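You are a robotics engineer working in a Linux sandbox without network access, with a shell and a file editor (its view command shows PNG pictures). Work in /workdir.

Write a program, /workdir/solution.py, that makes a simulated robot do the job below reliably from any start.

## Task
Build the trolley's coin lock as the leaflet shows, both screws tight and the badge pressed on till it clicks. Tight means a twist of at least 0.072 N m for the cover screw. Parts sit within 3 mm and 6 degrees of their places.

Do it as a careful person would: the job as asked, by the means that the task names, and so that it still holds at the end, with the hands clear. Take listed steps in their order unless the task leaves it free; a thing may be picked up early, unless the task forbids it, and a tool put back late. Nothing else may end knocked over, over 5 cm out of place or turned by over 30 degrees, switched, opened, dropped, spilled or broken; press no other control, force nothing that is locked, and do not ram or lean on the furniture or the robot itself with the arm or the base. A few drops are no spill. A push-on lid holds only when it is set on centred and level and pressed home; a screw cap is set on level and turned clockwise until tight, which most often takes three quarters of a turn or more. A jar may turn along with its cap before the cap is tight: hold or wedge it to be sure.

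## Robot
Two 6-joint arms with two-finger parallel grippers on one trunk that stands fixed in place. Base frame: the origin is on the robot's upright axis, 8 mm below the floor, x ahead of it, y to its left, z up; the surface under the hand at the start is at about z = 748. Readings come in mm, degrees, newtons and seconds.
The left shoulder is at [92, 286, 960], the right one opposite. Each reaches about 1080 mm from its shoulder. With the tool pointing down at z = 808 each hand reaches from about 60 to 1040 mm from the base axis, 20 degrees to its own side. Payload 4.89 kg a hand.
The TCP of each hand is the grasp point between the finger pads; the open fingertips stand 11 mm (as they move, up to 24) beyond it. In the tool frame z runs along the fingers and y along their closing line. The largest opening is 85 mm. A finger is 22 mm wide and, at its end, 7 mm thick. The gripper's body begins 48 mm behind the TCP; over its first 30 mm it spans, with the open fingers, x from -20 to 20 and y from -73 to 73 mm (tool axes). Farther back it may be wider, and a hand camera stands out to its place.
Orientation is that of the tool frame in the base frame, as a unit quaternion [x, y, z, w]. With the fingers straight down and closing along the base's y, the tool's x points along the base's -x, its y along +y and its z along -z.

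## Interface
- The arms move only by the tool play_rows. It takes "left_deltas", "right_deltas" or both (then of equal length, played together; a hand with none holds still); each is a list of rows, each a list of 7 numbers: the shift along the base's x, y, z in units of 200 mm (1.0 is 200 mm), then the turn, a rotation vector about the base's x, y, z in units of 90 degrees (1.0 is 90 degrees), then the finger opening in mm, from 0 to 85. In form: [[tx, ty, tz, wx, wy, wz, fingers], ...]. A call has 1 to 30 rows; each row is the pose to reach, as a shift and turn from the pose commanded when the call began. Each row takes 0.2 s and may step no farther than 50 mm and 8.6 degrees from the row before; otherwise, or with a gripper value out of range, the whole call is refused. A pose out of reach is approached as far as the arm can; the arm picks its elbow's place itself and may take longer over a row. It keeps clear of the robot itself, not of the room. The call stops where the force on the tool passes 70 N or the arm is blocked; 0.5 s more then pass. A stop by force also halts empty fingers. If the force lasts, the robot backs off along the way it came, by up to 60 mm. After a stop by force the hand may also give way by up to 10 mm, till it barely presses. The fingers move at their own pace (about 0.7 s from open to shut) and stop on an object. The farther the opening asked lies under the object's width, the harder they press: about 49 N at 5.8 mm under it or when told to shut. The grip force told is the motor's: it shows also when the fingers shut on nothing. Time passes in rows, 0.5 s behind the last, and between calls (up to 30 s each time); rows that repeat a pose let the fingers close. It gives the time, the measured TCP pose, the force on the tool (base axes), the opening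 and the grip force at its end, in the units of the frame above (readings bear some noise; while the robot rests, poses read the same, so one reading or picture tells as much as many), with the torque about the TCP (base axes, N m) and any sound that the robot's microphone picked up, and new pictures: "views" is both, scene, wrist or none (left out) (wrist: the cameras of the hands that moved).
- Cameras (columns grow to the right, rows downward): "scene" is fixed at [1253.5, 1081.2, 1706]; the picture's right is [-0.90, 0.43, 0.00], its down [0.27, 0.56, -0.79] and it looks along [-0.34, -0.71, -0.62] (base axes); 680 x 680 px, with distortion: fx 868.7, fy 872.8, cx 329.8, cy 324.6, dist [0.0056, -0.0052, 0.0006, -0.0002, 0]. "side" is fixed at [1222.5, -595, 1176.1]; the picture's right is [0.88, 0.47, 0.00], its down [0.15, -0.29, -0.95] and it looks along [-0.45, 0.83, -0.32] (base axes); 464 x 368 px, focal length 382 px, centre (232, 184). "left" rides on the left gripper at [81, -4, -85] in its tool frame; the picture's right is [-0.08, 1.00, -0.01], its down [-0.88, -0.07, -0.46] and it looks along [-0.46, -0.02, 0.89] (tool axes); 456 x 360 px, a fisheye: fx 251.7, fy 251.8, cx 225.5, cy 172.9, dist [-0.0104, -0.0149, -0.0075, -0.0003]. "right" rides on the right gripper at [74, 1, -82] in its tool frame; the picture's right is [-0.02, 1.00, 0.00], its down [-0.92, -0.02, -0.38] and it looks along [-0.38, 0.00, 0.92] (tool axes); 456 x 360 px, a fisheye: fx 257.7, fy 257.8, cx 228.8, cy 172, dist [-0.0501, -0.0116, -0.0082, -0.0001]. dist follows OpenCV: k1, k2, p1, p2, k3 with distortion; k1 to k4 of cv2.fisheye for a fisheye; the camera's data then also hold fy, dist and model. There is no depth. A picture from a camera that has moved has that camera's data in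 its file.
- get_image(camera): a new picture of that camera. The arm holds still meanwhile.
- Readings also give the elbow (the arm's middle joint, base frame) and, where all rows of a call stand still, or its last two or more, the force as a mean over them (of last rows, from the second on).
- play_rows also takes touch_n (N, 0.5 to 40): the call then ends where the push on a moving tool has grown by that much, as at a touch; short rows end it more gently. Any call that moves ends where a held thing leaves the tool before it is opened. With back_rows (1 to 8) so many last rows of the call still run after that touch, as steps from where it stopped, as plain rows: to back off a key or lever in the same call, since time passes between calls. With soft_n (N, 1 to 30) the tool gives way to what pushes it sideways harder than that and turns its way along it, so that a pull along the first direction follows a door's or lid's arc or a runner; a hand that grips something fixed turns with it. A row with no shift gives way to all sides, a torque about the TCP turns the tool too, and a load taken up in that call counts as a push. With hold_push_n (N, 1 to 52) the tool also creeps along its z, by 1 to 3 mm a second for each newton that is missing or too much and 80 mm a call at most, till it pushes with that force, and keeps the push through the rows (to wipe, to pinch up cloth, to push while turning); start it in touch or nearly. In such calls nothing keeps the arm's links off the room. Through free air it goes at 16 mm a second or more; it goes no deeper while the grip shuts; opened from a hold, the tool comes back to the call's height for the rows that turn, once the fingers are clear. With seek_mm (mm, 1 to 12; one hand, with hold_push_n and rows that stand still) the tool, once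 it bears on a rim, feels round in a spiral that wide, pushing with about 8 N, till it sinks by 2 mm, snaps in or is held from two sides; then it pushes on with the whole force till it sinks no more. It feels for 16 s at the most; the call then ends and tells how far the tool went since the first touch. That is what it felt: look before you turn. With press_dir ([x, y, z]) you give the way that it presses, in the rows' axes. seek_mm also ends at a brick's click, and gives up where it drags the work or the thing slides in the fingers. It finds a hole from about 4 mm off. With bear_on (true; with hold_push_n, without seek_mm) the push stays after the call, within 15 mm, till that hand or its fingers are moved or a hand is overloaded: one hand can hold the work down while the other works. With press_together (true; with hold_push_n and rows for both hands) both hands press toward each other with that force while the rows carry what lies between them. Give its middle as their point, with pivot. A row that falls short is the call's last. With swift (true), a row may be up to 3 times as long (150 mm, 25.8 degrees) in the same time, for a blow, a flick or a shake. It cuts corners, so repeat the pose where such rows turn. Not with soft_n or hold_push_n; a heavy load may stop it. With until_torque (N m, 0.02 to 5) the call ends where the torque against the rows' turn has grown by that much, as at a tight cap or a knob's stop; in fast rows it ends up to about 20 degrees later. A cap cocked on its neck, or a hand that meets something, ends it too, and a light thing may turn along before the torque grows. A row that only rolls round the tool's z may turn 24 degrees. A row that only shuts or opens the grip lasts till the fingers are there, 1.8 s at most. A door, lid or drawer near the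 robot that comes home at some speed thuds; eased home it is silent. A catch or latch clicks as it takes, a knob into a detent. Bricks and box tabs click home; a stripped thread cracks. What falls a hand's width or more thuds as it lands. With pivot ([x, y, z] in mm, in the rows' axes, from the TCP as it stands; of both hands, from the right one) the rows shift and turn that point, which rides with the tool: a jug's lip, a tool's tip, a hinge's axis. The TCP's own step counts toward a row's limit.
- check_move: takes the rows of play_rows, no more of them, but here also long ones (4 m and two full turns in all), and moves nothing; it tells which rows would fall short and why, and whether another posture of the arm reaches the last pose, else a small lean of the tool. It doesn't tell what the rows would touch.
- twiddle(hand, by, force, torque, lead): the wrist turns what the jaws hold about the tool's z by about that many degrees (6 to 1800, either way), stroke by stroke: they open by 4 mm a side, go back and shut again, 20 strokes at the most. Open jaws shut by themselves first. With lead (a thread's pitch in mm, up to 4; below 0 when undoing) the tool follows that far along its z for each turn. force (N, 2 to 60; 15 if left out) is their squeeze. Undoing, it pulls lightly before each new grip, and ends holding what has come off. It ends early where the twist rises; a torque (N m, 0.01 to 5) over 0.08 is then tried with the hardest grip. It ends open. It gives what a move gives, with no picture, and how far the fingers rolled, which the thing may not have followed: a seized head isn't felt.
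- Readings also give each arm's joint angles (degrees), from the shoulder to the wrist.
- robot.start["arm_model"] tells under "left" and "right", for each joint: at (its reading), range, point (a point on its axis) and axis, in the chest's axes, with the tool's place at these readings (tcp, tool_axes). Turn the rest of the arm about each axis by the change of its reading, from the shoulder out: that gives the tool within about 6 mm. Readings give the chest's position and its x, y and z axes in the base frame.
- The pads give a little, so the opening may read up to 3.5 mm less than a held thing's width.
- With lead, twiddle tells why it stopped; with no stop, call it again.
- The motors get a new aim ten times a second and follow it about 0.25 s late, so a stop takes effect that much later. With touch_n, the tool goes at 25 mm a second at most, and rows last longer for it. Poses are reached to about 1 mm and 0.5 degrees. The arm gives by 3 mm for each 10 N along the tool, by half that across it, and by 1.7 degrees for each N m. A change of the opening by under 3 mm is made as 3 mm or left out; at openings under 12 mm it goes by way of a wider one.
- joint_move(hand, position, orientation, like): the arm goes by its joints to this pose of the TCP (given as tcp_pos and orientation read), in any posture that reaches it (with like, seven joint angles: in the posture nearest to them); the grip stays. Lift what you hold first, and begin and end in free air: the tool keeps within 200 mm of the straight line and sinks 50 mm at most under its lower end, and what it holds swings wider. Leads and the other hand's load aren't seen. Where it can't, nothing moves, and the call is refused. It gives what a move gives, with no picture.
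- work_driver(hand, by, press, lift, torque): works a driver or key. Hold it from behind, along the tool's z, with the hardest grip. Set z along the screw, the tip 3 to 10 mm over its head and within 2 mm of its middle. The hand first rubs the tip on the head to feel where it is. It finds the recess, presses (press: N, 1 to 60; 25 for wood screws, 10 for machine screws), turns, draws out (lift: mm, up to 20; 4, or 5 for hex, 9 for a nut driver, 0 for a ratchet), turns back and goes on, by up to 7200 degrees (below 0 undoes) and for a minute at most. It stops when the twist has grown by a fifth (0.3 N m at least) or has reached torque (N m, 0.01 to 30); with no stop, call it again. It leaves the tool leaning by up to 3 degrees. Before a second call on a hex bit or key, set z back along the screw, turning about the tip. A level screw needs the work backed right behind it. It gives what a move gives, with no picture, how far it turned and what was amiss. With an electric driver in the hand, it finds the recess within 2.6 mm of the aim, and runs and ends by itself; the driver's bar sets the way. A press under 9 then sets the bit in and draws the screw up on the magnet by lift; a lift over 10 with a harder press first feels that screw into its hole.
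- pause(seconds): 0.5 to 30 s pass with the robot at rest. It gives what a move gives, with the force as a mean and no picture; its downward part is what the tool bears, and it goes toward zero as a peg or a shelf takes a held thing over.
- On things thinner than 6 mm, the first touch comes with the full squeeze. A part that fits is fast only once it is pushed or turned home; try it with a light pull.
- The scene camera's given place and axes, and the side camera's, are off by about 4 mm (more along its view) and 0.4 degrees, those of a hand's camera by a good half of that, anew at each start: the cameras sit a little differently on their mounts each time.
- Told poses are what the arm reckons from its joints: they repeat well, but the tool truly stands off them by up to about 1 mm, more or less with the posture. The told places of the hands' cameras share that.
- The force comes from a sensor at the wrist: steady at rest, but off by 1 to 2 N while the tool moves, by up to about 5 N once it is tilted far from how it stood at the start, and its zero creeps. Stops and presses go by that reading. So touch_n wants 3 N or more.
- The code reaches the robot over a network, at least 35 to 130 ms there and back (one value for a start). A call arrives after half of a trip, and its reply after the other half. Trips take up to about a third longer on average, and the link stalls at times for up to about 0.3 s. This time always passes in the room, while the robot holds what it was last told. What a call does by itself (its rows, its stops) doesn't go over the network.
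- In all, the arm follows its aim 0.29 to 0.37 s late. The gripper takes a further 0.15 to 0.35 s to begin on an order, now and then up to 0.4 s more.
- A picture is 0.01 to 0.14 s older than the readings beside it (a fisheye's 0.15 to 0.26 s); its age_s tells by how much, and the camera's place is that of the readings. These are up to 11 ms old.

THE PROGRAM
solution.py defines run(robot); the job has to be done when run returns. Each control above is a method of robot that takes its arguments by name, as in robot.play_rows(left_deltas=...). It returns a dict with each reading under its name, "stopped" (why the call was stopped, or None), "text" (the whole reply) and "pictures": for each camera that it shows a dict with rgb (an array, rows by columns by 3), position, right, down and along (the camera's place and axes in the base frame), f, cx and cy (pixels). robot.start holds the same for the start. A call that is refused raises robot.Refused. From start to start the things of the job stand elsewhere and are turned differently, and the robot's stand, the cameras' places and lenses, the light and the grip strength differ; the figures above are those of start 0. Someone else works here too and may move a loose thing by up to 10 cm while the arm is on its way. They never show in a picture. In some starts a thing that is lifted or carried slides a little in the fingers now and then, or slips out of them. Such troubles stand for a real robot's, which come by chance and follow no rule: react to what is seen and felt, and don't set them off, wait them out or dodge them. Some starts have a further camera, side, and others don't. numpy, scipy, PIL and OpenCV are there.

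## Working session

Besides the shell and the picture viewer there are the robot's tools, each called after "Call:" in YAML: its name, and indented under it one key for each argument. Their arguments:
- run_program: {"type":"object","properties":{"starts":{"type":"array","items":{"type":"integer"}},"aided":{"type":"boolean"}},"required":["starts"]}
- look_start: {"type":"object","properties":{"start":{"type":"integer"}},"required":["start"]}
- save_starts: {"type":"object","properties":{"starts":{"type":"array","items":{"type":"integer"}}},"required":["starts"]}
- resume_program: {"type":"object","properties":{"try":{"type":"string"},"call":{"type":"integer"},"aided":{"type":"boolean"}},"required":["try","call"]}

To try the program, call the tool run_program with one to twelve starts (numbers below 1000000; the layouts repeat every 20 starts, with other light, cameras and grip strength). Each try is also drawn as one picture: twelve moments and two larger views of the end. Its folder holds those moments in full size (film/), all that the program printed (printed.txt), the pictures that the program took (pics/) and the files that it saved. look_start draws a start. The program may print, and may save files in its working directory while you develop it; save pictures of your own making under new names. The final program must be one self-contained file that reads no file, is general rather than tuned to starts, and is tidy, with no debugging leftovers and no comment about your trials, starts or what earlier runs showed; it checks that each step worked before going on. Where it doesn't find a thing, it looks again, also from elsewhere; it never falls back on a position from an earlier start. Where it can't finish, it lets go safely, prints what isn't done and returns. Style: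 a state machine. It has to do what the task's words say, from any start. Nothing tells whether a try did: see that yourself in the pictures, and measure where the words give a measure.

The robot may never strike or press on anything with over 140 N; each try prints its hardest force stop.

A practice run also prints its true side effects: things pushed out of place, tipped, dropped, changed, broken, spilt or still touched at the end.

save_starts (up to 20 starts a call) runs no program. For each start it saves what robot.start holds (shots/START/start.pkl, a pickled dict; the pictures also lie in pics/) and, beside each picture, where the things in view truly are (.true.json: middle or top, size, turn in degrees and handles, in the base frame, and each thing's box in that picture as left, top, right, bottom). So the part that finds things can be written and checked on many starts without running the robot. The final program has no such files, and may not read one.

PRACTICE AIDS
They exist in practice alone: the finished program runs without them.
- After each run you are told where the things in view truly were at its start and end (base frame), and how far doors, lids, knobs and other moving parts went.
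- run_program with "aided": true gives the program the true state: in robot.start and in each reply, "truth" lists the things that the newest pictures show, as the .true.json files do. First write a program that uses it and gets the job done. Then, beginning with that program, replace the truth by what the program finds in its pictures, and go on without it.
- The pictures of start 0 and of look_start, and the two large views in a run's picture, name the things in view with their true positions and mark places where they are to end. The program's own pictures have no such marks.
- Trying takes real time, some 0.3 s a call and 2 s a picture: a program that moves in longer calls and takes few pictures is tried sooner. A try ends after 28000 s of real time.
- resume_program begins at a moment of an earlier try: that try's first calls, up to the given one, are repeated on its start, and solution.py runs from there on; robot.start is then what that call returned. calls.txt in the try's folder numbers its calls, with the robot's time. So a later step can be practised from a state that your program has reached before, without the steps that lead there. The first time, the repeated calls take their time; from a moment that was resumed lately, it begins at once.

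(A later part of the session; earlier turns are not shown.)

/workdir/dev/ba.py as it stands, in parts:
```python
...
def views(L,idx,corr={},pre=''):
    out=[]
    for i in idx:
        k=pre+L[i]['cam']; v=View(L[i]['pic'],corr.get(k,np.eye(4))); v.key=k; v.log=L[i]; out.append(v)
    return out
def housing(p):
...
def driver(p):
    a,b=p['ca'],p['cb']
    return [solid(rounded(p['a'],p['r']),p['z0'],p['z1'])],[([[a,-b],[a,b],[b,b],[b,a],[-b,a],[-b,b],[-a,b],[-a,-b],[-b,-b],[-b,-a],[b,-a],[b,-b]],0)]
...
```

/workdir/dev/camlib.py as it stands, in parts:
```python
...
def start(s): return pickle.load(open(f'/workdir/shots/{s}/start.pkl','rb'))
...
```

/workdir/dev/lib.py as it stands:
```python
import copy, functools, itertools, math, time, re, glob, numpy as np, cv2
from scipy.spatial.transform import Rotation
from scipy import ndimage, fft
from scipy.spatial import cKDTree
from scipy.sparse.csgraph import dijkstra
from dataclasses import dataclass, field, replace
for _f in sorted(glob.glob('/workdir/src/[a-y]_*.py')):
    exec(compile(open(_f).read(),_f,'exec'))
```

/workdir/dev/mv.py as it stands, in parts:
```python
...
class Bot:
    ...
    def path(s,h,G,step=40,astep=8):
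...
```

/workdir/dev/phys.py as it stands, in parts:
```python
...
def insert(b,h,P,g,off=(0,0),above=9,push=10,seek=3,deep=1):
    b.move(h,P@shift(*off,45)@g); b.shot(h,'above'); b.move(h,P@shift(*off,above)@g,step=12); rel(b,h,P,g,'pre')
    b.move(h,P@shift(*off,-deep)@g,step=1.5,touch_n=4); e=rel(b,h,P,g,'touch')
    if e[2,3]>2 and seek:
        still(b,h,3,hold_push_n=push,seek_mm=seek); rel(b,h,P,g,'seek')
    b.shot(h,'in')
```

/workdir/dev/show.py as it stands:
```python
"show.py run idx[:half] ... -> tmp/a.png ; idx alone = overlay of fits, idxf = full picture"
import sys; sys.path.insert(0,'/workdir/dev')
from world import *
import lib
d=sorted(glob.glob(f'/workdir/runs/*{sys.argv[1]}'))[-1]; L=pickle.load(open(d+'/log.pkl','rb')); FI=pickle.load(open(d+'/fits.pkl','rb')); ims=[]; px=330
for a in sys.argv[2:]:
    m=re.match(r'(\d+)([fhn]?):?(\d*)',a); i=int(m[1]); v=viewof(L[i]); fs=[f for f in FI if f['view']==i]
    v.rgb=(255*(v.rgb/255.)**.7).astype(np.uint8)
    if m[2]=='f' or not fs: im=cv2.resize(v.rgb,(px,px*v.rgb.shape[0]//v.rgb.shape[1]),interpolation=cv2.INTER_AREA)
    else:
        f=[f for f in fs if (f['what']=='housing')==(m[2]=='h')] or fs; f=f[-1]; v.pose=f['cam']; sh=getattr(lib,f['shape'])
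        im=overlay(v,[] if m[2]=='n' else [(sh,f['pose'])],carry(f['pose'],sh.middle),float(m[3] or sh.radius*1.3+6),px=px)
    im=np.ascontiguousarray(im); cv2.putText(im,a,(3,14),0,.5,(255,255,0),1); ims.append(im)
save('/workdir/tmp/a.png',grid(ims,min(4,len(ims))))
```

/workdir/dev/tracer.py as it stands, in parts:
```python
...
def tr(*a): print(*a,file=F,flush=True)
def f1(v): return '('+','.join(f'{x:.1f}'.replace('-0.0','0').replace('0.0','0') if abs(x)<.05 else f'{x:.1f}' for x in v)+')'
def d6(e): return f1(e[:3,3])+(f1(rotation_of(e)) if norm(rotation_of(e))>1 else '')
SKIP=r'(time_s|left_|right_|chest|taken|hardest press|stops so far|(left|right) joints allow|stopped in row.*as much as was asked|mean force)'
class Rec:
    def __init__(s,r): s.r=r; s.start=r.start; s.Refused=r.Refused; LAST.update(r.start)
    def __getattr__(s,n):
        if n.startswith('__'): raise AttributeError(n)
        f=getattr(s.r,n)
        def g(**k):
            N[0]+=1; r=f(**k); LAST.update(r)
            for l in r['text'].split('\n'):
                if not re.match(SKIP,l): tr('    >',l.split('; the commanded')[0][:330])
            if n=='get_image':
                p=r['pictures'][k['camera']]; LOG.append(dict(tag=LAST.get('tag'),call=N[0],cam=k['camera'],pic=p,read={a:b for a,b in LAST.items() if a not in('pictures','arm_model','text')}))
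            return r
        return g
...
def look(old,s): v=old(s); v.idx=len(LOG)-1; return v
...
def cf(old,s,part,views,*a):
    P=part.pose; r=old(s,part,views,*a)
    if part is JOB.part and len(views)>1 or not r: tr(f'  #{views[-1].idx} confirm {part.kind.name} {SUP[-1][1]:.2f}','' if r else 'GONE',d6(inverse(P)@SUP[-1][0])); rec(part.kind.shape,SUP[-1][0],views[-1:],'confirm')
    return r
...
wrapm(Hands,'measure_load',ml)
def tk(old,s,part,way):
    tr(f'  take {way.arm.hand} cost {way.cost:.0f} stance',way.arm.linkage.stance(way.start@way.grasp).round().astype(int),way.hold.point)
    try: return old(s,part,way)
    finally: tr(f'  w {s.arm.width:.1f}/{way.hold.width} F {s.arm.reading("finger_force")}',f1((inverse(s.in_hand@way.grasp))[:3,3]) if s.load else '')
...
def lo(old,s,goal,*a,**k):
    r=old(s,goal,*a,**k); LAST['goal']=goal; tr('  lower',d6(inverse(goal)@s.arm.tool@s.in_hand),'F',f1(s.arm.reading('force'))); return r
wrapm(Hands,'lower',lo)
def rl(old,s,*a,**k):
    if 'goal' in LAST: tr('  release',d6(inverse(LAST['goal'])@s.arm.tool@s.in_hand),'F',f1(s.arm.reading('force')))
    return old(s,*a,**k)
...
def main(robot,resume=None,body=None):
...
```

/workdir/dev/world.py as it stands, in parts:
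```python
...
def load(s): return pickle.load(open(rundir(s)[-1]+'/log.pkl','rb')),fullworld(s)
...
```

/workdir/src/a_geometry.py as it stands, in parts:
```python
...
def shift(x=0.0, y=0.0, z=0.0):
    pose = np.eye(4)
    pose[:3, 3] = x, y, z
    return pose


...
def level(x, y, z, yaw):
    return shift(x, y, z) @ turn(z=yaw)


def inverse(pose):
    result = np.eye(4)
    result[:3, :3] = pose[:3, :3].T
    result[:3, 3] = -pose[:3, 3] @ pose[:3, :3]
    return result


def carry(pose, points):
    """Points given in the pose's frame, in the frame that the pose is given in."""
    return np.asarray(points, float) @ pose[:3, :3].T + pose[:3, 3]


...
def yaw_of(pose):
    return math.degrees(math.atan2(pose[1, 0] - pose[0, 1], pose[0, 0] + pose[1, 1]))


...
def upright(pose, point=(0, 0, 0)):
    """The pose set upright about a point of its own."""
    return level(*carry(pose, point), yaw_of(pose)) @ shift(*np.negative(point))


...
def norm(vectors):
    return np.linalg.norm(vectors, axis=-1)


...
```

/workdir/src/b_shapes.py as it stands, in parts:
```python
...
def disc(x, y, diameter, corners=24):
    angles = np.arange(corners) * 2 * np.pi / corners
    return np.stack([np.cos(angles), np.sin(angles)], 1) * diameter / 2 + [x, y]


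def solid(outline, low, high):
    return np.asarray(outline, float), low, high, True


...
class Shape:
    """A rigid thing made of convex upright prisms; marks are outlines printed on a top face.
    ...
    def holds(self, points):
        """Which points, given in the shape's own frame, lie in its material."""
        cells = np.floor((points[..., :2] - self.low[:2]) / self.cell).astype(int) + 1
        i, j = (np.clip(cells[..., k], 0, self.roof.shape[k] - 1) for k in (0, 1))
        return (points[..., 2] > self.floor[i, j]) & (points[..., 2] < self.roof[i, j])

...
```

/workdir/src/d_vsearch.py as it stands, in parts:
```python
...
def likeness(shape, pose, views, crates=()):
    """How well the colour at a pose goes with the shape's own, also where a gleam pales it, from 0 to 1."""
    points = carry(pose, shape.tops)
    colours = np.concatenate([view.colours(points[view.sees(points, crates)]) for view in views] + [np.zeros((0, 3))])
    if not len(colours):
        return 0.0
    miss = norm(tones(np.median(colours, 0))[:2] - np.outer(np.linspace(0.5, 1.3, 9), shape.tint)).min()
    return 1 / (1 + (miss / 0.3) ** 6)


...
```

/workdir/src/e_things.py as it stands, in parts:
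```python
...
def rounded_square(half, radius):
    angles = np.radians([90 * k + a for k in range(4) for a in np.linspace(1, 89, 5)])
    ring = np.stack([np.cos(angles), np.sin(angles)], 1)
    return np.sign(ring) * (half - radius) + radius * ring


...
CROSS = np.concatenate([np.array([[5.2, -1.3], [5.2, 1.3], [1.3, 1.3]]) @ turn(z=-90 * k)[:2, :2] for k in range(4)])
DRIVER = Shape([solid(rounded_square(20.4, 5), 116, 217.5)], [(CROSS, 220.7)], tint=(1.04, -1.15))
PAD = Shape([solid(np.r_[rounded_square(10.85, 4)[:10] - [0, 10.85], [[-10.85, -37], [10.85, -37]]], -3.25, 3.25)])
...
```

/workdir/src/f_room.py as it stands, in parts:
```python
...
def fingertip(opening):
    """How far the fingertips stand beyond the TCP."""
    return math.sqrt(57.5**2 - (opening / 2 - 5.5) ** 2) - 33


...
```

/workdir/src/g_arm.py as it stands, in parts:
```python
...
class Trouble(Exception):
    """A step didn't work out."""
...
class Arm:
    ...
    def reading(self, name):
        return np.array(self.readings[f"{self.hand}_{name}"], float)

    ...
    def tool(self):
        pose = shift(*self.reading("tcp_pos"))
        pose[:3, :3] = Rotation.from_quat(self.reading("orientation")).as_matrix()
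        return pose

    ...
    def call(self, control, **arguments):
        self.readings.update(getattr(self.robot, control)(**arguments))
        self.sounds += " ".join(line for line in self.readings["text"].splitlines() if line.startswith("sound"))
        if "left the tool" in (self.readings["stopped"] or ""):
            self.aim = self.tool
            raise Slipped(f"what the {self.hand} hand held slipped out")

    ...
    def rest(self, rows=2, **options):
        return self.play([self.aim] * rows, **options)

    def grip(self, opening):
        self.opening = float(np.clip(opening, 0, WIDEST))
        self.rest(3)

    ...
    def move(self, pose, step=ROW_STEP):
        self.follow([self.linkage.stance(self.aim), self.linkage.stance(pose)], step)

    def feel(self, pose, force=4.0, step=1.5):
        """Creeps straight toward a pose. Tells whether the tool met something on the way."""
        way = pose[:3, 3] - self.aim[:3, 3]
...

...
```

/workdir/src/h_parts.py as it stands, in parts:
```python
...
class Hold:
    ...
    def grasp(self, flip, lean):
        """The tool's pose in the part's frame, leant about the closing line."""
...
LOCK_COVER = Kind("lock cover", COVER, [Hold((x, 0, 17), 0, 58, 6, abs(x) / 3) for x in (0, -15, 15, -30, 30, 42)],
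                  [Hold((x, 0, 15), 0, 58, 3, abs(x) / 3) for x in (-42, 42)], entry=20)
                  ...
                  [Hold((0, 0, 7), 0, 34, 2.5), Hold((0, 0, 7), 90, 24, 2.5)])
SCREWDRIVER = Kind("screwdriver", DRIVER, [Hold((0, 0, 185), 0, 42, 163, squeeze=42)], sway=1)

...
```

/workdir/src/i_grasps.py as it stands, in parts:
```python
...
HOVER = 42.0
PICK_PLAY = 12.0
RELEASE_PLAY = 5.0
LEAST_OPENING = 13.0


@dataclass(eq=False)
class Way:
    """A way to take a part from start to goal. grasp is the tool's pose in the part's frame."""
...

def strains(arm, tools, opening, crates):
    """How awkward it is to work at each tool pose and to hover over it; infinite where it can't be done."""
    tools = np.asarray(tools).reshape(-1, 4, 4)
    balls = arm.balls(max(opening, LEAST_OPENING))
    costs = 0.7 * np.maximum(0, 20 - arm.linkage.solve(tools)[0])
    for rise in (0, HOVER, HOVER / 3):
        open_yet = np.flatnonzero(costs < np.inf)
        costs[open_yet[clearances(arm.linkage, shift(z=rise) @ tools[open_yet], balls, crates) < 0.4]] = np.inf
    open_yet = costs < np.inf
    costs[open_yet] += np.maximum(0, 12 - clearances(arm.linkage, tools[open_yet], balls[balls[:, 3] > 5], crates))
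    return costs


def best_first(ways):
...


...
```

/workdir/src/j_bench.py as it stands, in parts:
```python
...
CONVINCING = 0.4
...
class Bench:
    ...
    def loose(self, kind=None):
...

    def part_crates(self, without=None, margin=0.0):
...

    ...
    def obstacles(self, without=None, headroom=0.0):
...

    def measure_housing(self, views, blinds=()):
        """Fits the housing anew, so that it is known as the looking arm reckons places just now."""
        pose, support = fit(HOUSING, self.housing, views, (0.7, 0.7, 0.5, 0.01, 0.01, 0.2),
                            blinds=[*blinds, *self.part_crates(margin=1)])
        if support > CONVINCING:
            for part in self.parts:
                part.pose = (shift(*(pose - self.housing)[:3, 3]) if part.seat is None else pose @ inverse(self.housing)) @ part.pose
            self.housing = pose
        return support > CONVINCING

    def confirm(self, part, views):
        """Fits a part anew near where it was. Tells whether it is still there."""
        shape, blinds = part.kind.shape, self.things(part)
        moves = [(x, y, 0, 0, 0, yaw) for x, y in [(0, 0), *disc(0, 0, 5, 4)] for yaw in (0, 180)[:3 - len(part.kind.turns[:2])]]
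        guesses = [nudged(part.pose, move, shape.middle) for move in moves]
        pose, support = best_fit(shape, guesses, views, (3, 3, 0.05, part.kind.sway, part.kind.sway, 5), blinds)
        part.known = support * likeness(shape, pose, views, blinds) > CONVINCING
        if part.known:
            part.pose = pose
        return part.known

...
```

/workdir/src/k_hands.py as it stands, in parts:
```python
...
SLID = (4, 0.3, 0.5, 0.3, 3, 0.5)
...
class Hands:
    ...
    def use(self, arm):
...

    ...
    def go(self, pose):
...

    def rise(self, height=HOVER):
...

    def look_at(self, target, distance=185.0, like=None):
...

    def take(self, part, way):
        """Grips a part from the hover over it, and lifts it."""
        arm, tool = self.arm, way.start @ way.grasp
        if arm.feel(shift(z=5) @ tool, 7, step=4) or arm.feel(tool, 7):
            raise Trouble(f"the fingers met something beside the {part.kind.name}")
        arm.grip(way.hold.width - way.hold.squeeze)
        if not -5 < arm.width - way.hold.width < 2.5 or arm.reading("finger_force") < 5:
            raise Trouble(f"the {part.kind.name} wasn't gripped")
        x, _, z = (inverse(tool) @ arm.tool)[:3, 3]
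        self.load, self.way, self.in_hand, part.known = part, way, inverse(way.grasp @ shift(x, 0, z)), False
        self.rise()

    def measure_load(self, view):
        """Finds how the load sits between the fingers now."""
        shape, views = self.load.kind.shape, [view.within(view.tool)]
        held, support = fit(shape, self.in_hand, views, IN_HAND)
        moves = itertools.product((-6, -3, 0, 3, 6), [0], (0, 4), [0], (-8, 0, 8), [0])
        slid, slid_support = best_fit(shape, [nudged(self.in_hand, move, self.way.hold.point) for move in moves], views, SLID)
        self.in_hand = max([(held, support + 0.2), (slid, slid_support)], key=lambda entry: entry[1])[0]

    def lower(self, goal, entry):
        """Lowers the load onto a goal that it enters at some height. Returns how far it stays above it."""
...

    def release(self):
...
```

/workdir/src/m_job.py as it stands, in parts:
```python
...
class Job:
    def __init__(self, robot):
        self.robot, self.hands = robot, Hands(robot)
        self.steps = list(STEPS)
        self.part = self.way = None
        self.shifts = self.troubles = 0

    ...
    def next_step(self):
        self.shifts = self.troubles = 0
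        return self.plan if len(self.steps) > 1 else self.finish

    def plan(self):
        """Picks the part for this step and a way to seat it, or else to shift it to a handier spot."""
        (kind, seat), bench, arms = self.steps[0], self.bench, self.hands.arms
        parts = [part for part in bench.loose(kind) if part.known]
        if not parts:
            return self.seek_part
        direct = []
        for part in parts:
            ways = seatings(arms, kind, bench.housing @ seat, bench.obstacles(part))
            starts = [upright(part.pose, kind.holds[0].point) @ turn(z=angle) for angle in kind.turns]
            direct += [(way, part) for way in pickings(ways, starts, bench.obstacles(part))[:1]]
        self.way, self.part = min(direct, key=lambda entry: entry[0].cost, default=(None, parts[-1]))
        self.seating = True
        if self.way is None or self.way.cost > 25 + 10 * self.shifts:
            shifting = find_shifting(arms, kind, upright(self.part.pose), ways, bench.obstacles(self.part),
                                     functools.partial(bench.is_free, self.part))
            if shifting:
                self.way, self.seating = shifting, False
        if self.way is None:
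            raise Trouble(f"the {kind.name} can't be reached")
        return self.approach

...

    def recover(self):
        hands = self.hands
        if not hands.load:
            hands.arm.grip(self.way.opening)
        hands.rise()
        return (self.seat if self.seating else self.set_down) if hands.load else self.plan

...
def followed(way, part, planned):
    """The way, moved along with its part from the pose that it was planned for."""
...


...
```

Call:
resume_program:
  try: "016_start42"
  call: 87
  aided: true

```text
start 42: the program ran to its end; ended at 207 s after 1 calls; force stops 0; side effects: lock buffer0 is still touched; picture: runs/017_start42/film.png
truly, at the start (base frame, mm): coin drawer middle [884.0, 201.0, 739.0], turned 73.0 degrees; locking slide middle [801.0, -5.0, 739.0], turned -63.0 degrees; chain anchor middle [889.0, -154.0, 739.0], turned 115.0 degrees; pawl buffer middle [799.0, 437.0, 743.0], turned 104.0 degrees; pawl middle [843.0, 100.0, 737.0], turned 122.0 degrees; pawl buffer middle [788.0, 481.0, 743.0], turned 104.0 degrees; pawl middle [728.0, 54.0, 737.0], turned 81.0 degrees; guide plate middle [893.0, -37.0, 737.0], turned 137.0 degrees; lock cover middle [669.0, 400.0, 745.0], turned 114.0 degrees; cover screw middle [820.0, 350.0, 751.0], turned 104.0 degrees; cover screw middle [810.0, 393.0, 751.0], turned 104.0 degrees; coin badge middle [843.0, 515.0, 737.0], turned 69.0 degrees; electric cross screwdriver middle [627.0, 516.0, 891.0], turned 104.0 degrees; leaflet middle [527.0, 96.0, 869.0], turned 97.0 degrees; way bar (green end pushed in: it drives in; red: o middle [631.0, 517.0, 840.0], slid to 5.0 (shut -5.0, open 5.0); cross screwdriver middle [604.0, 598.0, 833.0], turned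 104.0 degrees
truly, at the end (base frame, mm): coin drawer middle [884.0, 201.0, 739.0], turned 73.0 degrees; locking slide middle [727.0, 213.0, 794.0], turned 104.0 degrees; chain anchor middle [685.0, 203.0, 794.0], turned 104.0 degrees; pawl buffer middle [708.0, 231.0, 800.0], turned 104.0 degrees; pawl middle [843.0, 100.0, 737.0], turned 122.0 degrees; pawl buffer middle [788.0, 481.0, 743.0], turned 104.0 degrees; pawl middle [728.0, 54.0, 737.0], turned 81.0 degrees; guide plate middle [893.0, -37.0, 737.0], turned 137.0 degrees; lock cover middle [669.0, 400.0, 745.0], turned 114.0 degrees; cover screw middle [820.0, 350.0, 751.0], turned 104.0 degrees; cover screw middle [810.0, 393.0, 751.0], turned 104.0 degrees; coin badge middle [843.0, 515.0, 737.0], turned 69.0 degrees; leaflet middle [527.0, 96.0, 869.0], turned 97.0 degrees; way bar (green end pushed in: it drives in; red: o middle [631.0, 517.0, 840.0], slid to 5.0 (shut -5.0, open 5.0); electric cross screwdriver shaft middle [626.0, 516.0, 787.0], turned to 0.0 degrees (shut 0.0, open 360.0); electric cross screwdriver middle [627.0, 516.0, 891.0], turned 104.0 degrees
truly, parts that move: way bar (green end pushed in: it drives in; red: o slides from -5 (shut) to 5 (open) mm: 5 at the start, 5 to 5 on the way, 5 at the end; electric cross screwdriver shaft turns from 0 (shut) to 360 (open) degrees: 0 at the start, 0 to 0 on the way, 0 at the end
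[710.6, 231.8, 825.8] [-0.5, 0.3, 0.6] 8.0 stopped in row 8 (left hand): the force on the tool changed by as much as was asked; the commanded pose now lies on the row's line, as far along as the tool got [([708.0, 231.0, 800.0], 4), ([788.0, 481.0, 743.0], 0)]
```

```bash
cd /workdir && cat > solution.py <<'E'
import sys; sys.path.insert(0,'/workdir/dev')
from world import *
def run(robot):
    rd=dict(start(2)); rd.update(robot.start); a=Arm(robot,'left',rd); a.opening=1
    def show(tag):
        r=robot.get_image(camera='left'); t=min([t for t in r['truth'] if t['name']=='pawl buffer'],key=lambda t:norm(t['centre']-a.tool[:3,3]))
        print(tag,rd['time_s'],rd['left_tcp_pos'][2],rd['left_force'][2],rd['left_finger_force'],t['centre']-a.tool[:3,3],t['tilt'])
    show('h')
    for k in range(3): a.move(shift(z=-11)@a.aim,12); show('d')
    a.move(shift(x=4)@a.aim,12); show('x')
    for k in range(9): a.move(shift(z=-1.2)@a.aim,12); show('p')
    a.move(shift(z=30)@a.aim,12); show('u')
    for k in range(6): a.rest(10); show('r')
    for k in range(8): a.move(shift(y=40*(-1)**k)@a.aim,12); show('m')
E
```

```text
(no output)
```

Call:
resume_program:
  try: "016_start42"
  call: 85
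  aided: true

```text
start 42: the program ran to its end; ended at 261 s after 58 calls; force stops 0; side effects: lock buffer0 is still touched; picture: runs/018_start42/film.png
truly, at the start (base frame, mm): coin drawer middle [884.0, 201.0, 739.0], turned 73.0 degrees; locking slide middle [801.0, -5.0, 739.0], turned -63.0 degrees; chain anchor middle [889.0, -154.0, 739.0], turned 115.0 degrees; pawl buffer middle [799.0, 437.0, 743.0], turned 104.0 degrees; pawl middle [843.0, 100.0, 737.0], turned 122.0 degrees; pawl buffer middle [788.0, 481.0, 743.0], turned 104.0 degrees; pawl middle [728.0, 54.0, 737.0], turned 81.0 degrees; guide plate middle [893.0, -37.0, 737.0], turned 137.0 degrees; lock cover middle [669.0, 400.0, 745.0], turned 114.0 degrees; cover screw middle [820.0, 350.0, 751.0], turned 104.0 degrees; cover screw middle [810.0, 393.0, 751.0], turned 104.0 degrees; coin badge middle [843.0, 515.0, 737.0], turned 69.0 degrees; electric cross screwdriver middle [627.0, 516.0, 891.0], turned 104.0 degrees; leaflet middle [527.0, 96.0, 869.0], turned 97.0 degrees; way bar (green end pushed in: it drives in; red: o middle [631.0, 517.0, 840.0], slid to 5.0 (shut -5.0, open 5.0); cross screwdriver middle [604.0, 598.0, 833.0], turned 104.0 degrees
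truly, at the end (base frame, mm): coin drawer middle [884.0, 201.0, 739.0], turned 73.0 degrees; locking slide middle [727.0, 213.0, 794.0], turned 104.0 degrees; chain anchor middle [685.0, 203.0, 794.0], turned 104.0 degrees; pawl buffer middle [715.0, 232.0, 823.0], turned 104.0 degrees; pawl middle [843.0, 100.0, 737.0], turned 122.0 degrees; pawl buffer middle [788.0, 481.0, 743.0], turned 104.0 degrees; pawl middle [728.0, 54.0, 737.0], turned 81.0 degrees; guide plate middle [893.0, -37.0, 737.0], turned 137.0 degrees; lock cover middle [669.0, 400.0, 745.0], turned 114.0 degrees; cover screw middle [820.0, 350.0, 751.0], turned 104.0 degrees; cover screw middle [810.0, 393.0, 751.0], turned 104.0 degrees; coin badge middle [843.0, 515.0, 737.0], turned 69.0 degrees; leaflet middle [527.0, 96.0, 869.0], turned 97.0 degrees; way bar (green end pushed in: it drives in; red: o middle [631.0, 517.0, 840.0], slid to 5.0 (shut -5.0, open 5.0); electric cross screwdriver middle [627.0, 516.0, 891.0], turned 104.0 degrees; electric cross screwdriver shaft middle [626.0, 516.0, 787.0], turned to 0.0 degrees (shut 0.0, open 360.0)
truly, parts that move: way bar (green end pushed in: it drives in; red: o slides from -5 (shut) to 5 (open) mm: 5 at the start, 5 to 5 on the way, 5 at the end; electric cross screwdriver shaft turns from 0 (shut) to 360 (open) degrees: 0 at the start, 0 to 0 on the way, 0 at the end
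h 202.3 863.3 0.3 81.7 [ -0.8   0.4 -26.3] 1
d 204.2 852.2 0.2 82.1 [ -0.8   0.3 -26.2] 1
d 205.8 841.2 0.3 82.1 [ -1.1   0.3 -26.2] 1
d 207.4 829.8 0.2 82.4 [ -1.    0.3 -25.8] 1
x 208.8 829.6 0.1 81.7 [ -0.2   0.3 -26.6] 1
p 210.3 828.7 0.2 81.9 [ -0.3   0.4 -26.7] 1
p 211.8 827.7 0.6 82.3 [ -0.3   0.5 -26.7] 1
p 213.2 826.7 0.7 82.0 [ -0.1   0.4 -26.7] 1
p 214.7 826.2 3.1 82.1 [  0.    0.4 -26.2] 1
p 216.1 826.0 5.5 81.9 [ -0.2   0.4 -26. ] 0
p 217.5 826.0 7.9 81.7 [ -0.2   0.4 -26. ] 0
p 219.0 826.0 9.7 82.1 [ -0.2   0.4 -26. ] 0
p 220.4 826.0 13.9 82.2 [ -0.3   0.5 -26. ] 0
p 221.8 826.0 16.0 82.0 [ -0.4  -0.5 -26. ] 0
u 223.8 843.1 -0.2 82.2 [ -0.5   0.2 -26.1] 1
r 226.7 848.8 -0.1 82.3 [ -0.5   0.4 -25.8] 0
r 229.5 848.8 0.2 82.7 [ -0.5   0.4 -25.8] 0
r 232.3 848.8 0.2 81.9 [ -0.5   0.4 -25.8] 0
r 235.2 848.8 0.1 82.4 [ -0.5   0.4 -25.8] 0
r 238.1 848.8 0.4 82.2 [ -0.5   0.4 -25.8] 0
r 240.9 848.8 0.2 82.0 [ -0.5   0.4 -25.8] 0
m 243.4 849.1 0.0 82.4 [ -0.5   0.4 -26.1] 0
m 245.9 849.0 0.4 82.7 [ -0.6  -0.3 -26. ] 0
m 248.3 849.0 0.0 81.9 [ -0.4   0.6 -26. ] 0
m 250.7 849.0 0.2 82.3 [ -0.8  -0.5 -26. ] 0
m 253.2 849.1 0.4 81.9 [ -0.7   0.2 -26.1] 0
m 255.6 849.0 0.4 82.0 [ -0.5  -0.2 -26. ] 0
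m 258.0 849.2 -0.2 82.1 [ -0.6  -0.4 -26.2] 0
m 260.5 849.2 0.5 81.6 [ -0.2   0.4 -26.2] 0
```

```bash
cd /workdir && python3 - <<'E'
p='src/k_hands.py'; s=open(p).read()
s=s.replace('''        self.in_hand = max([(held, support + 0.2), (slid, slid_support)], key=lambda entry: entry[1])[0]\n''','')
s=s.replace('''    def take(self, part, way):''','''    def take(self, part, way, lift=HOVER):''').replace('''shift(x, 0, z)), False
        self.rise()''','''shift(x, 0, z)), False
        arm.look()
        self.rise(lift)''')
open(p,'w').write(s)
p='src/d_vsearch.py'; s=open(p).read().replace("(miss / 0.3) ** 6","(miss / (0.3 + 0.25 * norm(shape.tint))) ** 6"); open(p,'w').write(s)
p='src/j_bench.py'; s=open(p).read().replace("support * likeness(shape, pose, views, blinds) > CONVINCING","support * (0.7 + 0.3 * likeness(shape, pose, views, blinds)) > CONVINCING"); open(p,'w').write(s)
p='src/e_things.py'; s=open(p).read()
s=s.replace("DRIVER = Shape([solid(rounded_square(20.4, 5), 116, 217.5)], [(CROSS, 220.7)], tint=(1.04, -1.15))","DRIVER = Shape([solid(rounded_square(20.4, 5), 116, 217.5), solid(disc(0, 0, 5), 0, 116)], [(CROSS, 220.7)],\n               tint=(1.04, -1.15))"); open(p,'w').write(s)
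p='src/i_grasps.py'; s=open(p).read()
s=s.replace("def strains(arm, tools, opening, crates):","def strains(arm, tools, opening, crates, hover=HOVER):").replace("for rise in (0, HOVER, HOVER / 3):","for rise in (0, hover, hover / 3):")
s=s.replace("LEAST_OPENING = 13.0\n","LEAST_OPENING = 13.0\nDRIVER_LIFT = 80.0\nDRIVER_HOVER = 18.0\n")
s+='''

def driver_over(arm, grasp, point, crates):
    """The strain and the pose for holding the screwdriver upright with its tip at a point."""
    poses = np.array([level(*point, yaw) for yaw in range(-90, 91, 10)])
    costs = strains(arm, poses @ grasp, SCREWDRIVER.holds[0].width, crates, DRIVER_HOVER) + np.abs(np.linspace(-3, 3, len(poses)))
    return costs.min(), poses[costs.argmin()]


def driver_pickings(arms, pose, heads, crates):
    """The ways to take the screwdriver from its block so that it can be set on all the screws' heads."""
    ways, hold = [], SCREWDRIVER.holds[0]
    for arm, flip, lean in itertools.product(arms, (0, 180), range(-16, 17, 2)):
        way = Way(2 * abs(lean), arm, hold, hold.grasp(flip, lean), hold.width + 2 * PICK_PLAY, pose)
        way.cost += strains(arm, pose @ way.grasp, way.opening, crates, DRIVER_LIFT)[0]
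        way.cost += max(driver_over(arm, way.grasp, head, crates)[0] for head in heads) + flip / 20
        ways.append(way)
    return best_first(ways)
'''
open(p,'w').write(s)
p='src/m_job.py'; s=open(p).read()
s=s.replace('''        return self.plan if len(self.steps) > 1 else self.finish
''','''        if len(self.steps) == 1 and self.slack:
            return self.drive if self.hands.load else self.fetch_driver
        if self.hands.load:
            return self.stow_driver
        return self.plan if self.steps else self.press_badge
''').replace('''        self.part = self.way = None
''','''        self.slack = [seat for kind, seat in STEPS if kind is COVER_SCREW]
        self.part = self.way = None
''')
s=s.replace('''    def recover(self):''','''    def fetch_driver(self):
        hands, bench = self.hands, self.bench
        self.part = driver = bench.driver
        heads = [carry(bench.housing @ seat, [0, 0, 33]) for seat in self.slack]
        planned = driver.pose
        self.way = way = driver_pickings(hands.arms, upright(planned, SCREWDRIVER.holds[0].point), heads, bench.obstacles(driver))[0]
        hands.use(way.arm)
        hands.arm.opening = way.opening
        first = hands.look_at(carry(driver.pose, way.hold.point), 230, like=way.start @ way.grasp)
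        hands.go(shift(z=DRIVER_LIFT) @ way.start @ way.grasp)
        if not bench.confirm(driver, [first, hands.arm.look()]):
            raise Trouble("the screwdriver isn't there")
        bench.socket = driver.pose
        hands.take(driver, followed(way, driver, planned), DRIVER_LIFT)
        hands.measure_load(hands.arm.look())
        return self.next_step

    def drive(self):
        hands, bench, arm = self.hands, self.bench, self.hands.arm
        head = carry(bench.housing @ self.slack[0], [0, 0, 33])
        goal = driver_over(arm, self.way.grasp, head, bench.obstacles())[1]
        hands.go(shift(z=DRIVER_HOVER) @ goal @ inverse(hands.in_hand))
        hands.measure_load(arm.look())
        arm.move(shift(z=5) @ goal @ inverse(hands.in_hand), step=6)
        hands.measure_load(arm.look())
        arm.call("work_driver", hand=arm.hand, by=7200, press=10, lift=4, torque=0.3)
        arm.aim = arm.tool
        hands.measure_load(arm.look())
        arm.move(shift(z=DRIVER_HOVER) @ goal @ inverse(hands.in_hand), step=12)
        arm.look()
        self.slack.pop(0)
        return self.next_step

    def stow_driver(self):
        hands, goal = self.hands, upright(self.bench.socket, (0, 0, 64))
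        hands.go(shift(z=DRIVER_LIFT) @ goal @ inverse(hands.in_hand))
        hands.measure_load(hands.arm.look())
        if hands.lower(goal, 64) > 3:
            hands.arm.rest(3, hold_push_n=10, seek_mm=4)
        hands.release()
        hands.rise()
        return self.next_step

    def press_badge(self):
        hands, arm = self.hands, self.hands.arm
        arm.grip(0)
        tool = level(*carry(self.part.pose, [0, 0, 11 + fingertip(0)]), yaw_of(self.bench.housing)) @ DOWN
        hands.go(shift(z=HOVER) @ tool)
        arm.move(shift(z=5) @ tool, step=12)
        arm.feel(shift(z=-5) @ tool)
        for force in (10, 20, 35, 52):
            arm.rest(8, hold_push_n=force)
            print(force, arm.tool[2, 3] - fingertip(0) - self.bench.housing[2, 3], arm.reading("force"))
        hands.rise()
        arm.opening = 60
        hands.look_at(self.part.middle, 160)
        return self.finish

    def recover(self):''')
s=s.replace('''        hands.rise()
        return (self.seat''','''        if hands.arm.tool[2, 3] < self.bench.table + 130:
            hands.rise()
        return (self.seat''').replace('''        parts = [part for part in bench.loose(kind) if part.known]
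''','''        parts = [part for part in bench.loose(kind) if part.known]
        self.plans += 1
        if self.plans > 8:
            return self.finish
''').replace("self.shifts = self.troubles = 0","self.plans = self.shifts = self.troubles = 0")
open(p,'w').write(s)
p='dev/tracer.py'; s=open(p).read()
s=s.replace('''            if n=='get_image':
''','''            watch()
            if n=='get_image':
''').replace('''class Rec:''','''JOB=None; WAT={}
def watch():
    h=JOB and JOB.hands
    if not h or not h.load or 'truth' not in LAST: WAT.clear(); return
    T=shift(*LAST[h.arm.hand+'_tcp_pos']); T[:3,:3]=Rotation.from_quat(LAST[h.arm.hand+'_orientation']).as_matrix(); k=h.load.kind
    c=[t for t in LAST['truth'] if t['name'] in(k.name,'electric cross '+k.name)]
    if not c: return
    t=min(c,key=lambda t:norm(t['centre']-T[:3,3])); p=carry(inverse(T),t['centre']); ti=t.get('tilt',0)
    if 'p' not in WAT: WAT.update(p=p,t=ti)
    elif norm(p-WAT['p'])>2.2 or abs(ti-WAT['t'])>2: tr('  SLID',N[0],f1(p-WAT['p']),'tilt',WAT['t'],ti); WAT.update(p=p,t=ti)
class Rec:''')
s=s.replace("|mean force)","|mean force|.*sank and bears again)")
s=s.replace("if 'goal' in LAST: tr(","if 'goal' in LAST and N[0]>LAST['n']: tr(").replace("LAST['goal']=goal;","LAST['goal']=goal; LAST['n']=N[0];")
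s=s.replace("if part is JOB.part and len(views)>1 or not r: tr(f'  #{views[-1].idx} confirm {part.kind.name} {SUP[-1][1]:.2f}','' if r else 'GONE',d6(inverse(P)@SUP[-1][0])); rec","if part is JOB.part or not r: (not r or SUP[-1][1]<.55) and tr(f'  #{views[-1].idx} confirm {part.kind.name} {SUP[-1][1]:.2f}','' if r else 'GONE',d6(inverse(P)@SUP[-1][0])); rec")
open(p,'w').write(s)
E
cat > solution.py <<'E'
import sys; sys.path.insert(0,'/workdir/dev')
import tracer
def run(robot): tracer.main(robot)
E
cd dev && python3 -c "import tracer"
```

```text
(no output)
```

Call:
run_program:
  starts: [45]
  aided: true

```text
start 45: the program crashed; ended at 509 s after 246 calls; force stops 0; side effects: none; picture: runs/019_start45/film.png
truly, at the start (base frame, mm): coin drawer middle [871.0, -27.0, 752.0], turned 51.0 degrees; locking slide middle [662.0, -147.0, 752.0], turned -112.0 degrees; chain anchor middle [827.0, 471.0, 752.0], turned -156.0 degrees; pawl buffer middle [834.0, 369.0, 756.0], turned 99.0 degrees; pawl middle [796.0, -17.0, 750.0], turned 56.0 degrees; pawl buffer middle [827.0, 414.0, 756.0], turned 99.0 degrees; pawl middle [850.0, 59.0, 750.0], turned -71.0 degrees; guide plate middle [912.0, -224.0, 750.0], turned 79.0 degrees; lock cover middle [718.0, 354.0, 759.0], turned 102.0 degrees; cover screw middle [848.0, 281.0, 765.0], turned 99.0 degrees; cover screw middle [841.0, 325.0, 765.0], turned 99.0 degrees; coin badge middle [771.0, -88.0, 750.0], turned -174.0 degrees; electric cross screwdriver middle [668.0, 461.0, 904.0], turned 99.0 degrees; way bar (green end pushed in: it drives in; red: o middle [672.0, 462.0, 853.0], slid to 5.0 (shut -5.0, open 5.0); cross screwdriver middle [652.0, 545.0, 846.0], turned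 99.0 degrees; electric cross screwdriver shaft middle [667.0, 461.0, 800.0], turned to 0.0 degrees (shut 0.0, open 360.0)
truly, at the end (base frame, mm): coin drawer middle [801.0, 161.0, 807.0], turned 99.0 degrees; locking slide middle [746.0, 152.0, 807.0], turned 99.0 degrees; chain anchor middle [702.0, 145.0, 807.0], turned 99.0 degrees; pawl buffer middle [730.0, 171.0, 808.0], turned 99.0 degrees; pawl middle [742.0, 164.0, 810.0], turned 98.0 degrees; pawl buffer middle [737.0, 129.0, 808.0], turned 99.0 degrees; pawl middle [746.0, 140.0, 810.0], turned 99.0 degrees; guide plate middle [744.0, 153.0, 820.0], turned 99.0 degrees; lock cover middle [758.0, 154.0, 819.0], turned 99.0 degrees; cover screw middle [771.0, 177.0, 821.0], turned 98.0 degrees; cover screw middle [778.0, 137.0, 821.0], turned 100.0 degrees; coin badge middle [771.0, -88.0, 750.0], turned -174.0 degrees; electric cross screwdriver middle [668.0, 461.0, 904.0], turned 99.0 degrees; way bar (green end pushed in: it drives in; red: o middle [672.0, 462.0, 853.0], slid to 5.0 (shut -5.0, open 5.0); cross screwdriver middle [652.0, 545.0, 846.0], turned 99.0 degrees; electric cross screwdriver shaft middle [667.0, 461.0, 800.0], turned to 0.0 degrees (shut 0.0, open 360.0)
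truly, parts that move: way bar (green end pushed in: it drives in; red: o slides from -5 (shut) to 5 (open) mm: 5 at the start, 5 to 5 on the way, 5 at the end; electric cross screwdriver shaft turns from 0 (shut) to 360 (open) degrees: 0 at the start, 0 to 0 on the way, 0 at the end
Traceback (most recent call last):
  File "solution.py", line 3, in run
    def run(robot): tracer.main(robot)
                    ~~~~~~~~~~~^^^^^^^
  File "/workdir/dev/tracer.py", line 110, in main
    body(JOB) if body else JOB.run()
                           ~~~~~~~^^
  File "/workdir/src/m_job.py", line 22, in run
    state = state()
  File "/workdir/dev/tracer.py", line 35, in <lambda>
    old=getattr(cls,name); setattr(cls,name,functools.wraps(old)(lambda s,*a,**k:fn(old,s,*a,**k)))
                                                                                 ~~^^^^^^^^^^^^^^
  File "/workdir/dev/tracer.py", line 93, in state
    try: return old(s,*a)
                ~~~^^^^^^
  File "/workdir/src/m_job.py", line 140, in fetch_driver
    hands.take(driver, followed(way, driver, planned), DRIVER_LIFT)
    ~~~~~~~~~~^^^^^^^^^^^^^^^^^^^^^^^^^^^^^^^^^^^^^^^^^^^^^^^^^^^^^
  File "/workdir/dev/tracer.py", line 35, in <lambda>
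    old=getattr(cls,name); setattr(cls,name,functools.wraps(old)(lambda s,*a,**k:fn(old,s,*a,**k)))
                                                                                 ~~^^^^^^^^^^^^^^
TypeError: tk() takes 4 positional arguments but 5 were given
```

```bash
cd /workdir && sed -i 's/def tk(old,s,part,way):/def tk(old,s,part,way,*a):/; s/try: return old(s,part,way)$/try: return old(s,part,way,*a)/' dev/tracer.py; grep -E "SLID|TROUBLE|GONE" runs/019_start45/trace.txt; sed -n '/plan coin drawer/,$p' runs/019_start45/trace.txt | cut -c1-170; ls runs/019_start45/state*; cat > dev/res.sh <<'E'
cat > /workdir/solution.py <<X
import sys; sys.path.insert(0,'/workdir/dev')
import tracer
def run(robot): tracer.main(robot${1:+,'/workdir/runs/$1/state$2.pkl'})
X
E
```

```text
  #18 confirm chain anchor 0.01 GONE (-23.1,-2.3,0)(0,0,-177.2)
  SLID 238 (-0.2,-1.7,0.9) tilt 5 0
  TROUBLE tk() takes 4 positional arguments but 5 were given
plan coin drawer call 172 t 363
  take left cost 9 stance [864 -23 775 -39  -6  -7] (5, 0, 11.5)
  w 28.0/28 F 93.0 (0.7,0,-0.3)
  #58 load w28.0 0.76(0,0,0)(0,0,0.2) true(-1.2,0.8,-1.2)y-1t0
  #58 housing 0.73 (-0.3,-0.9,0.2)
  lower (-0.9,0.5,4.7) F (-0.5,-0.2,0.7)
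    > the left tool went since the first touch: [1.7, 0.4, -4.9]
  release (1.5,-0.1,-0.2) F (-0.1,0.2,1.2)
  #59 seated 0.93 (1.3,-0.2,0.1)(0.1,-1.6,-0.4) true(2.3,0.4,0.6)y-0t0
plan lock cover call 191 t 403
  take left cost 25 stance [749 360 772  12  -3  15] (30, 0, 17)
  w 58.0/58 F 92.9 (-0.2,0,-0.1)
  #63 load w58.0 0.80(0.2,0,-0.1)(0,0,0.2) true(-0.4,0.3,-1.7)y-0t0
  #63 housing 0.00 (0,0,0)
  lower (0.5,0.2,-0.1) F (-0.1,0.6,1.1)
  #64 housing 0.00 (0,0,0)
  #64 seated 0.84 (0.4,0.3,0.2) true(1.5,0.3,1.4)y-0t0
plan cover screw call 208 t 434
  take left cost 0 stance [847 280 798   9   0   0] (0, 0, 31.5)
  w 9.2/8.7 F 51.7 (0.4,0,-0.3)
  #68 load w9.2 0.39(0,0,0)(0,0,0) 0.57(-3.1,0.2,3.5)(-0.2,-14.2,-0.1) true(-1.4,1.0,-1.0)y-0t2
  #68 housing 0.72 (-0.2,-1.4,0)
  lower (0,1.6,-0.7) F (-1.3,4.0,-1.6)
  #69 housing 0.84 (0,-1.3,-0.1)
  #69 seated 0.66 (1.3,3.0,-0.4) true(1.2,3.6,1.0)y-1t0
plan cover screw call 225 t 469
  take left cost 0 stance [840 324 798   9   0   0] (0, 0, 31.5)
  w 8.8/8.7 F 58.7 (0.3,0,-1.8)
  #73 load w8.8 0.31(0.2,0,0)(0,0,0) 0.64(-9.5,0.7,3.5)(-0.4,-13.1,-0.1) true(-1.1,2.0,-0.6)y1t5
  #73 housing 0.85 (0.2,2.3,0.2)
  SLID 238 (-0.2,-1.7,0.9) tilt 5 0
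  lower (0.2,0.8,0.2) F (-1.2,3.4,-1.2)
  #74 seated 0.74 (0.8,0.5,-1.1) true(1.3,0.2,0.8)y1t0
fetch_driver coin badge call 242 t 500
  TROUBLE tk() takes 4 positional arguments but 5 were given
END calls 246 pics 77 t 509 real 506
runs/019_start45/state100.pkl
runs/019_start45/state118.pkl
runs/019_start45/state135.pkl
runs/019_start45/state154.pkl
runs/019_start45/state172.pkl
runs/019_start45/state191.pkl
runs/019_start45/state208.pkl
runs/019_start45/state225.pkl
runs/019_start45/state242.pkl
runs/019_start45/state38.pkl
runs/019_start45/state61.pkl
runs/019_start45/state81.pkl
```

```bash
cd /workdir && sh dev/res.sh 019_start45 242
```

```text
(no output)
```

Call:
resume_program:
  try: "019_start45"
  call: 242
  aided: true

```text
start 45: the program ran to its end; ended at 583 s after 38 calls; force stops 0; side effects: none; picture: runs/020_start45/film.png
truly, at the start (base frame, mm): coin drawer middle [871.0, -27.0, 752.0], turned 51.0 degrees; locking slide middle [662.0, -147.0, 752.0], turned -112.0 degrees; chain anchor middle [827.0, 471.0, 752.0], turned -156.0 degrees; pawl buffer middle [834.0, 369.0, 756.0], turned 99.0 degrees; pawl middle [796.0, -17.0, 750.0], turned 56.0 degrees; pawl buffer middle [827.0, 414.0, 756.0], turned 99.0 degrees; pawl middle [850.0, 59.0, 750.0], turned -71.0 degrees; guide plate middle [912.0, -224.0, 750.0], turned 79.0 degrees; lock cover middle [718.0, 354.0, 759.0], turned 102.0 degrees; cover screw middle [848.0, 281.0, 765.0], turned 99.0 degrees; cover screw middle [841.0, 325.0, 765.0], turned 99.0 degrees; coin badge middle [771.0, -88.0, 750.0], turned -174.0 degrees; electric cross screwdriver middle [668.0, 461.0, 904.0], turned 99.0 degrees; way bar (green end pushed in: it drives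 in; red: o middle [672.0, 462.0, 853.0], slid to 5.0 (shut -5.0, open 5.0); cross screwdriver middle [652.0, 545.0, 846.0], turned 99.0 degrees; electric cross screwdriver shaft middle [667.0, 461.0, 800.0], turned to 0.0 degrees (shut 0.0, open 360.0)
truly, at the end (base frame, mm): coin drawer middle [801.0, 162.0, 807.0], turned 100.0 degrees; locking slide middle [746.0, 152.0, 807.0], turned 99.0 degrees; chain anchor middle [702.0, 145.0, 807.0], turned 99.0 degrees; pawl buffer middle [730.0, 171.0, 808.0], turned 99.0 degrees; pawl middle [742.0, 164.0, 810.0], turned 98.0 degrees; pawl buffer middle [737.0, 129.0, 808.0], turned 99.0 degrees; pawl middle [746.0, 140.0, 810.0], turned 99.0 degrees; guide plate middle [744.0, 153.0, 820.0], turned 99.0 degrees; lock cover middle [758.0, 154.0, 819.0], turned 99.0 degrees; cover screw middle [771.0, 177.0, 821.0], turned 98.0 degrees; cover screw middle [778.0, 137.0, 821.0], turned 100.0 degrees; coin badge middle [733.0, 150.0, 835.0], turned 99.0 degrees; electric cross screwdriver middle [668.0, 459.0, 904.0], turned 102.0 degrees; cross screwdriver middle [652.0, 545.0, 846.0], turned 99.0 degrees; way bar (green end pushed in: it drives in; red: o middle [673.0, 461.0, 853.0], slid to 5.0 (shut -5.0, open 5.0); stock carton middle [623.0, -366.0, 802.0], turned 146.0 degrees
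truly, parts that move: way bar (green end pushed in: it drives in; red: o slides from -5 (shut) to 5 (open) mm: 5 at the start, 5 to 5 on the way, 5 at the end; electric cross screwdriver shaft turns from 0 (shut) to 360 (open) degrees: 0 at the start, 0 to 0 on the way, -0 at the end
Trouble: the screwdriver wasn't gripped
10 35.39265620950414 [-2.1  0.2  8.7]
20 35.292656209504116 [-4.6  1.1 18.6]
35 35.192656209504094 [-8.7  2.2 35. ]
52 34.99265620950416 [-12.4   3.5  52.7]
```

```bash
cd /workdir && cat runs/020_start45/trace.txt | cut -c1-200; python3 dev/show.py 020_start45 0:60 1:60 5 7f
```

```text
fetch_driver coin badge call 242 t 500
  take left cost 0 stance [667 461 935   9   0   0] (0, 0, 185)
  w 44.8/42 F 94.4 
  TROUBLE the screwdriver wasn't gripped
recover coin badge call 249 t 517
plan coin badge call 250 t 519
  take left cost 0 stance [770 -88 772  96   0   0] (0, 0, 8.5)
  w 34.0/34 F 93.0 (2.5,0,-0.7)
  #5 load w34.0 0.89(0.2,-0.1,0)(0,0,-0.1) true(-0.6,0.2,-0.6)y-0t0
  lower (-0.1,-2.7,3.6) F (-0.7,-0.2,1.3)
    > the left tool went since the first touch: [0.3, 2.2, -2.9]
    > heard: snap
  release (0.5,-0.2,0.6) F (0,-0.3,1.2)
  #6 seated 0.94 (-0.1,-0.5,0.3) true(0.6,0.5,1.5)y-0t0
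press_badge  call 268 t 557
finish  call 279 t 578
END calls 280 pics 8 t 582 real 496
```

View /workdir/tmp/a.png

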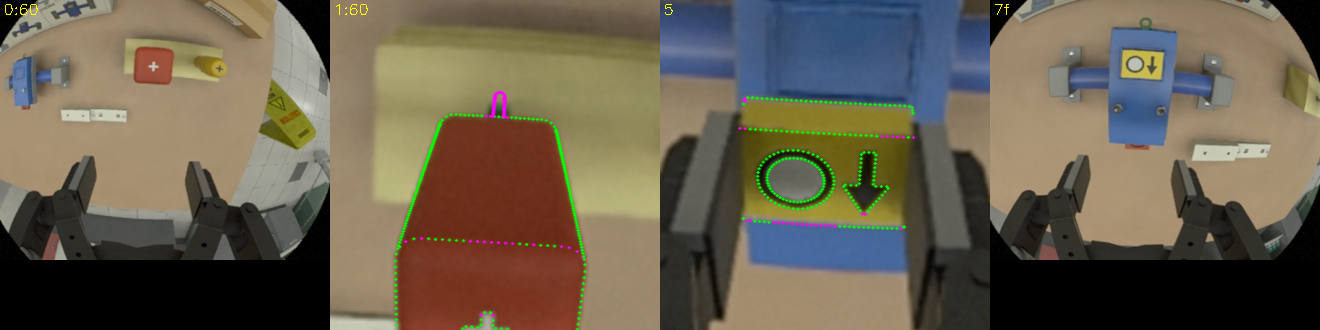

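```bash
cd /workdir
python3 - <<'E'
p='src/h_parts.py'; s=open(p).read().replace("0, 42, 163, squeeze=42)","0, 45, 163, squeeze=45)"); open(p,'w').write(s)
p='src/g_arm.py'; s=open(p).read().replace('startswith("sound")','startswith("heard")'); open(p,'w').write(s)
p='src/j_bench.py'; s=open(p).read()
a=s.index('    def measure_housing'); b=s.index('        if support > CONVINCING:\n            for part in self.parts')
s=s[:a]+'''    def measure_housing(self, views, blinds=()):
        """Fits the housing, or the cover on it, anew, so that it is known as the looking arm reckons places just now."""
        cover = next((part for part in self.parts if part.kind is LOCK_COVER and part.seat is not None), None)
        pose, support = fit(COVER if cover else HOUSING, self.housing, views, (0.7, 0.7, 0.3, 0.01, 0.01, 0.2),
                            (6, 4, 3, 2, 1.5), [*blinds, *self.part_crates(cover, margin=1)])
'''+s[b:]
open(p,'w').write(s)
p='src/m_job.py'; s=open(p).read()
s=s.replace('''        self.part = driver = bench.driver
''','''        self.part = driver = bench.driver
        bench.measure_housing([hands.look_at(bench.housing[:3, 3])])
''').replace('''        hands.measure_load(arm.look())
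        arm.move(shift(z=5)''','''        view = arm.look()
        hands.measure_load(view)
        arm.move(shift(z=5)''')
open(p,'w').write(s)
E
cat solution.py; sed -n 1,200p src/m_job.py | grep -n "def " 
```

```text
import sys; sys.path.insert(0,'/workdir/dev')
import tracer
def run(robot): tracer.main(robot,'/workdir/runs/019_start45/state242.pkl')
7:    def __init__(self, robot):
15:    def bench(self):
18:    def run(self):
30:    def survey(self):
34:    def next_step(self):
42:    def plan(self):
67:    def seek_part(self):
76:    def approach(self):
93:    def set_down(self):
103:    def seat(self):
118:    def inspect(self):
127:    def fetch_driver(self):
145:    def drive(self):
162:    def stow_driver(self):
172:    def press_badge(self):
187:    def recover(self):
195:    def finish(self):
199:def alike(before, now, kind):
```

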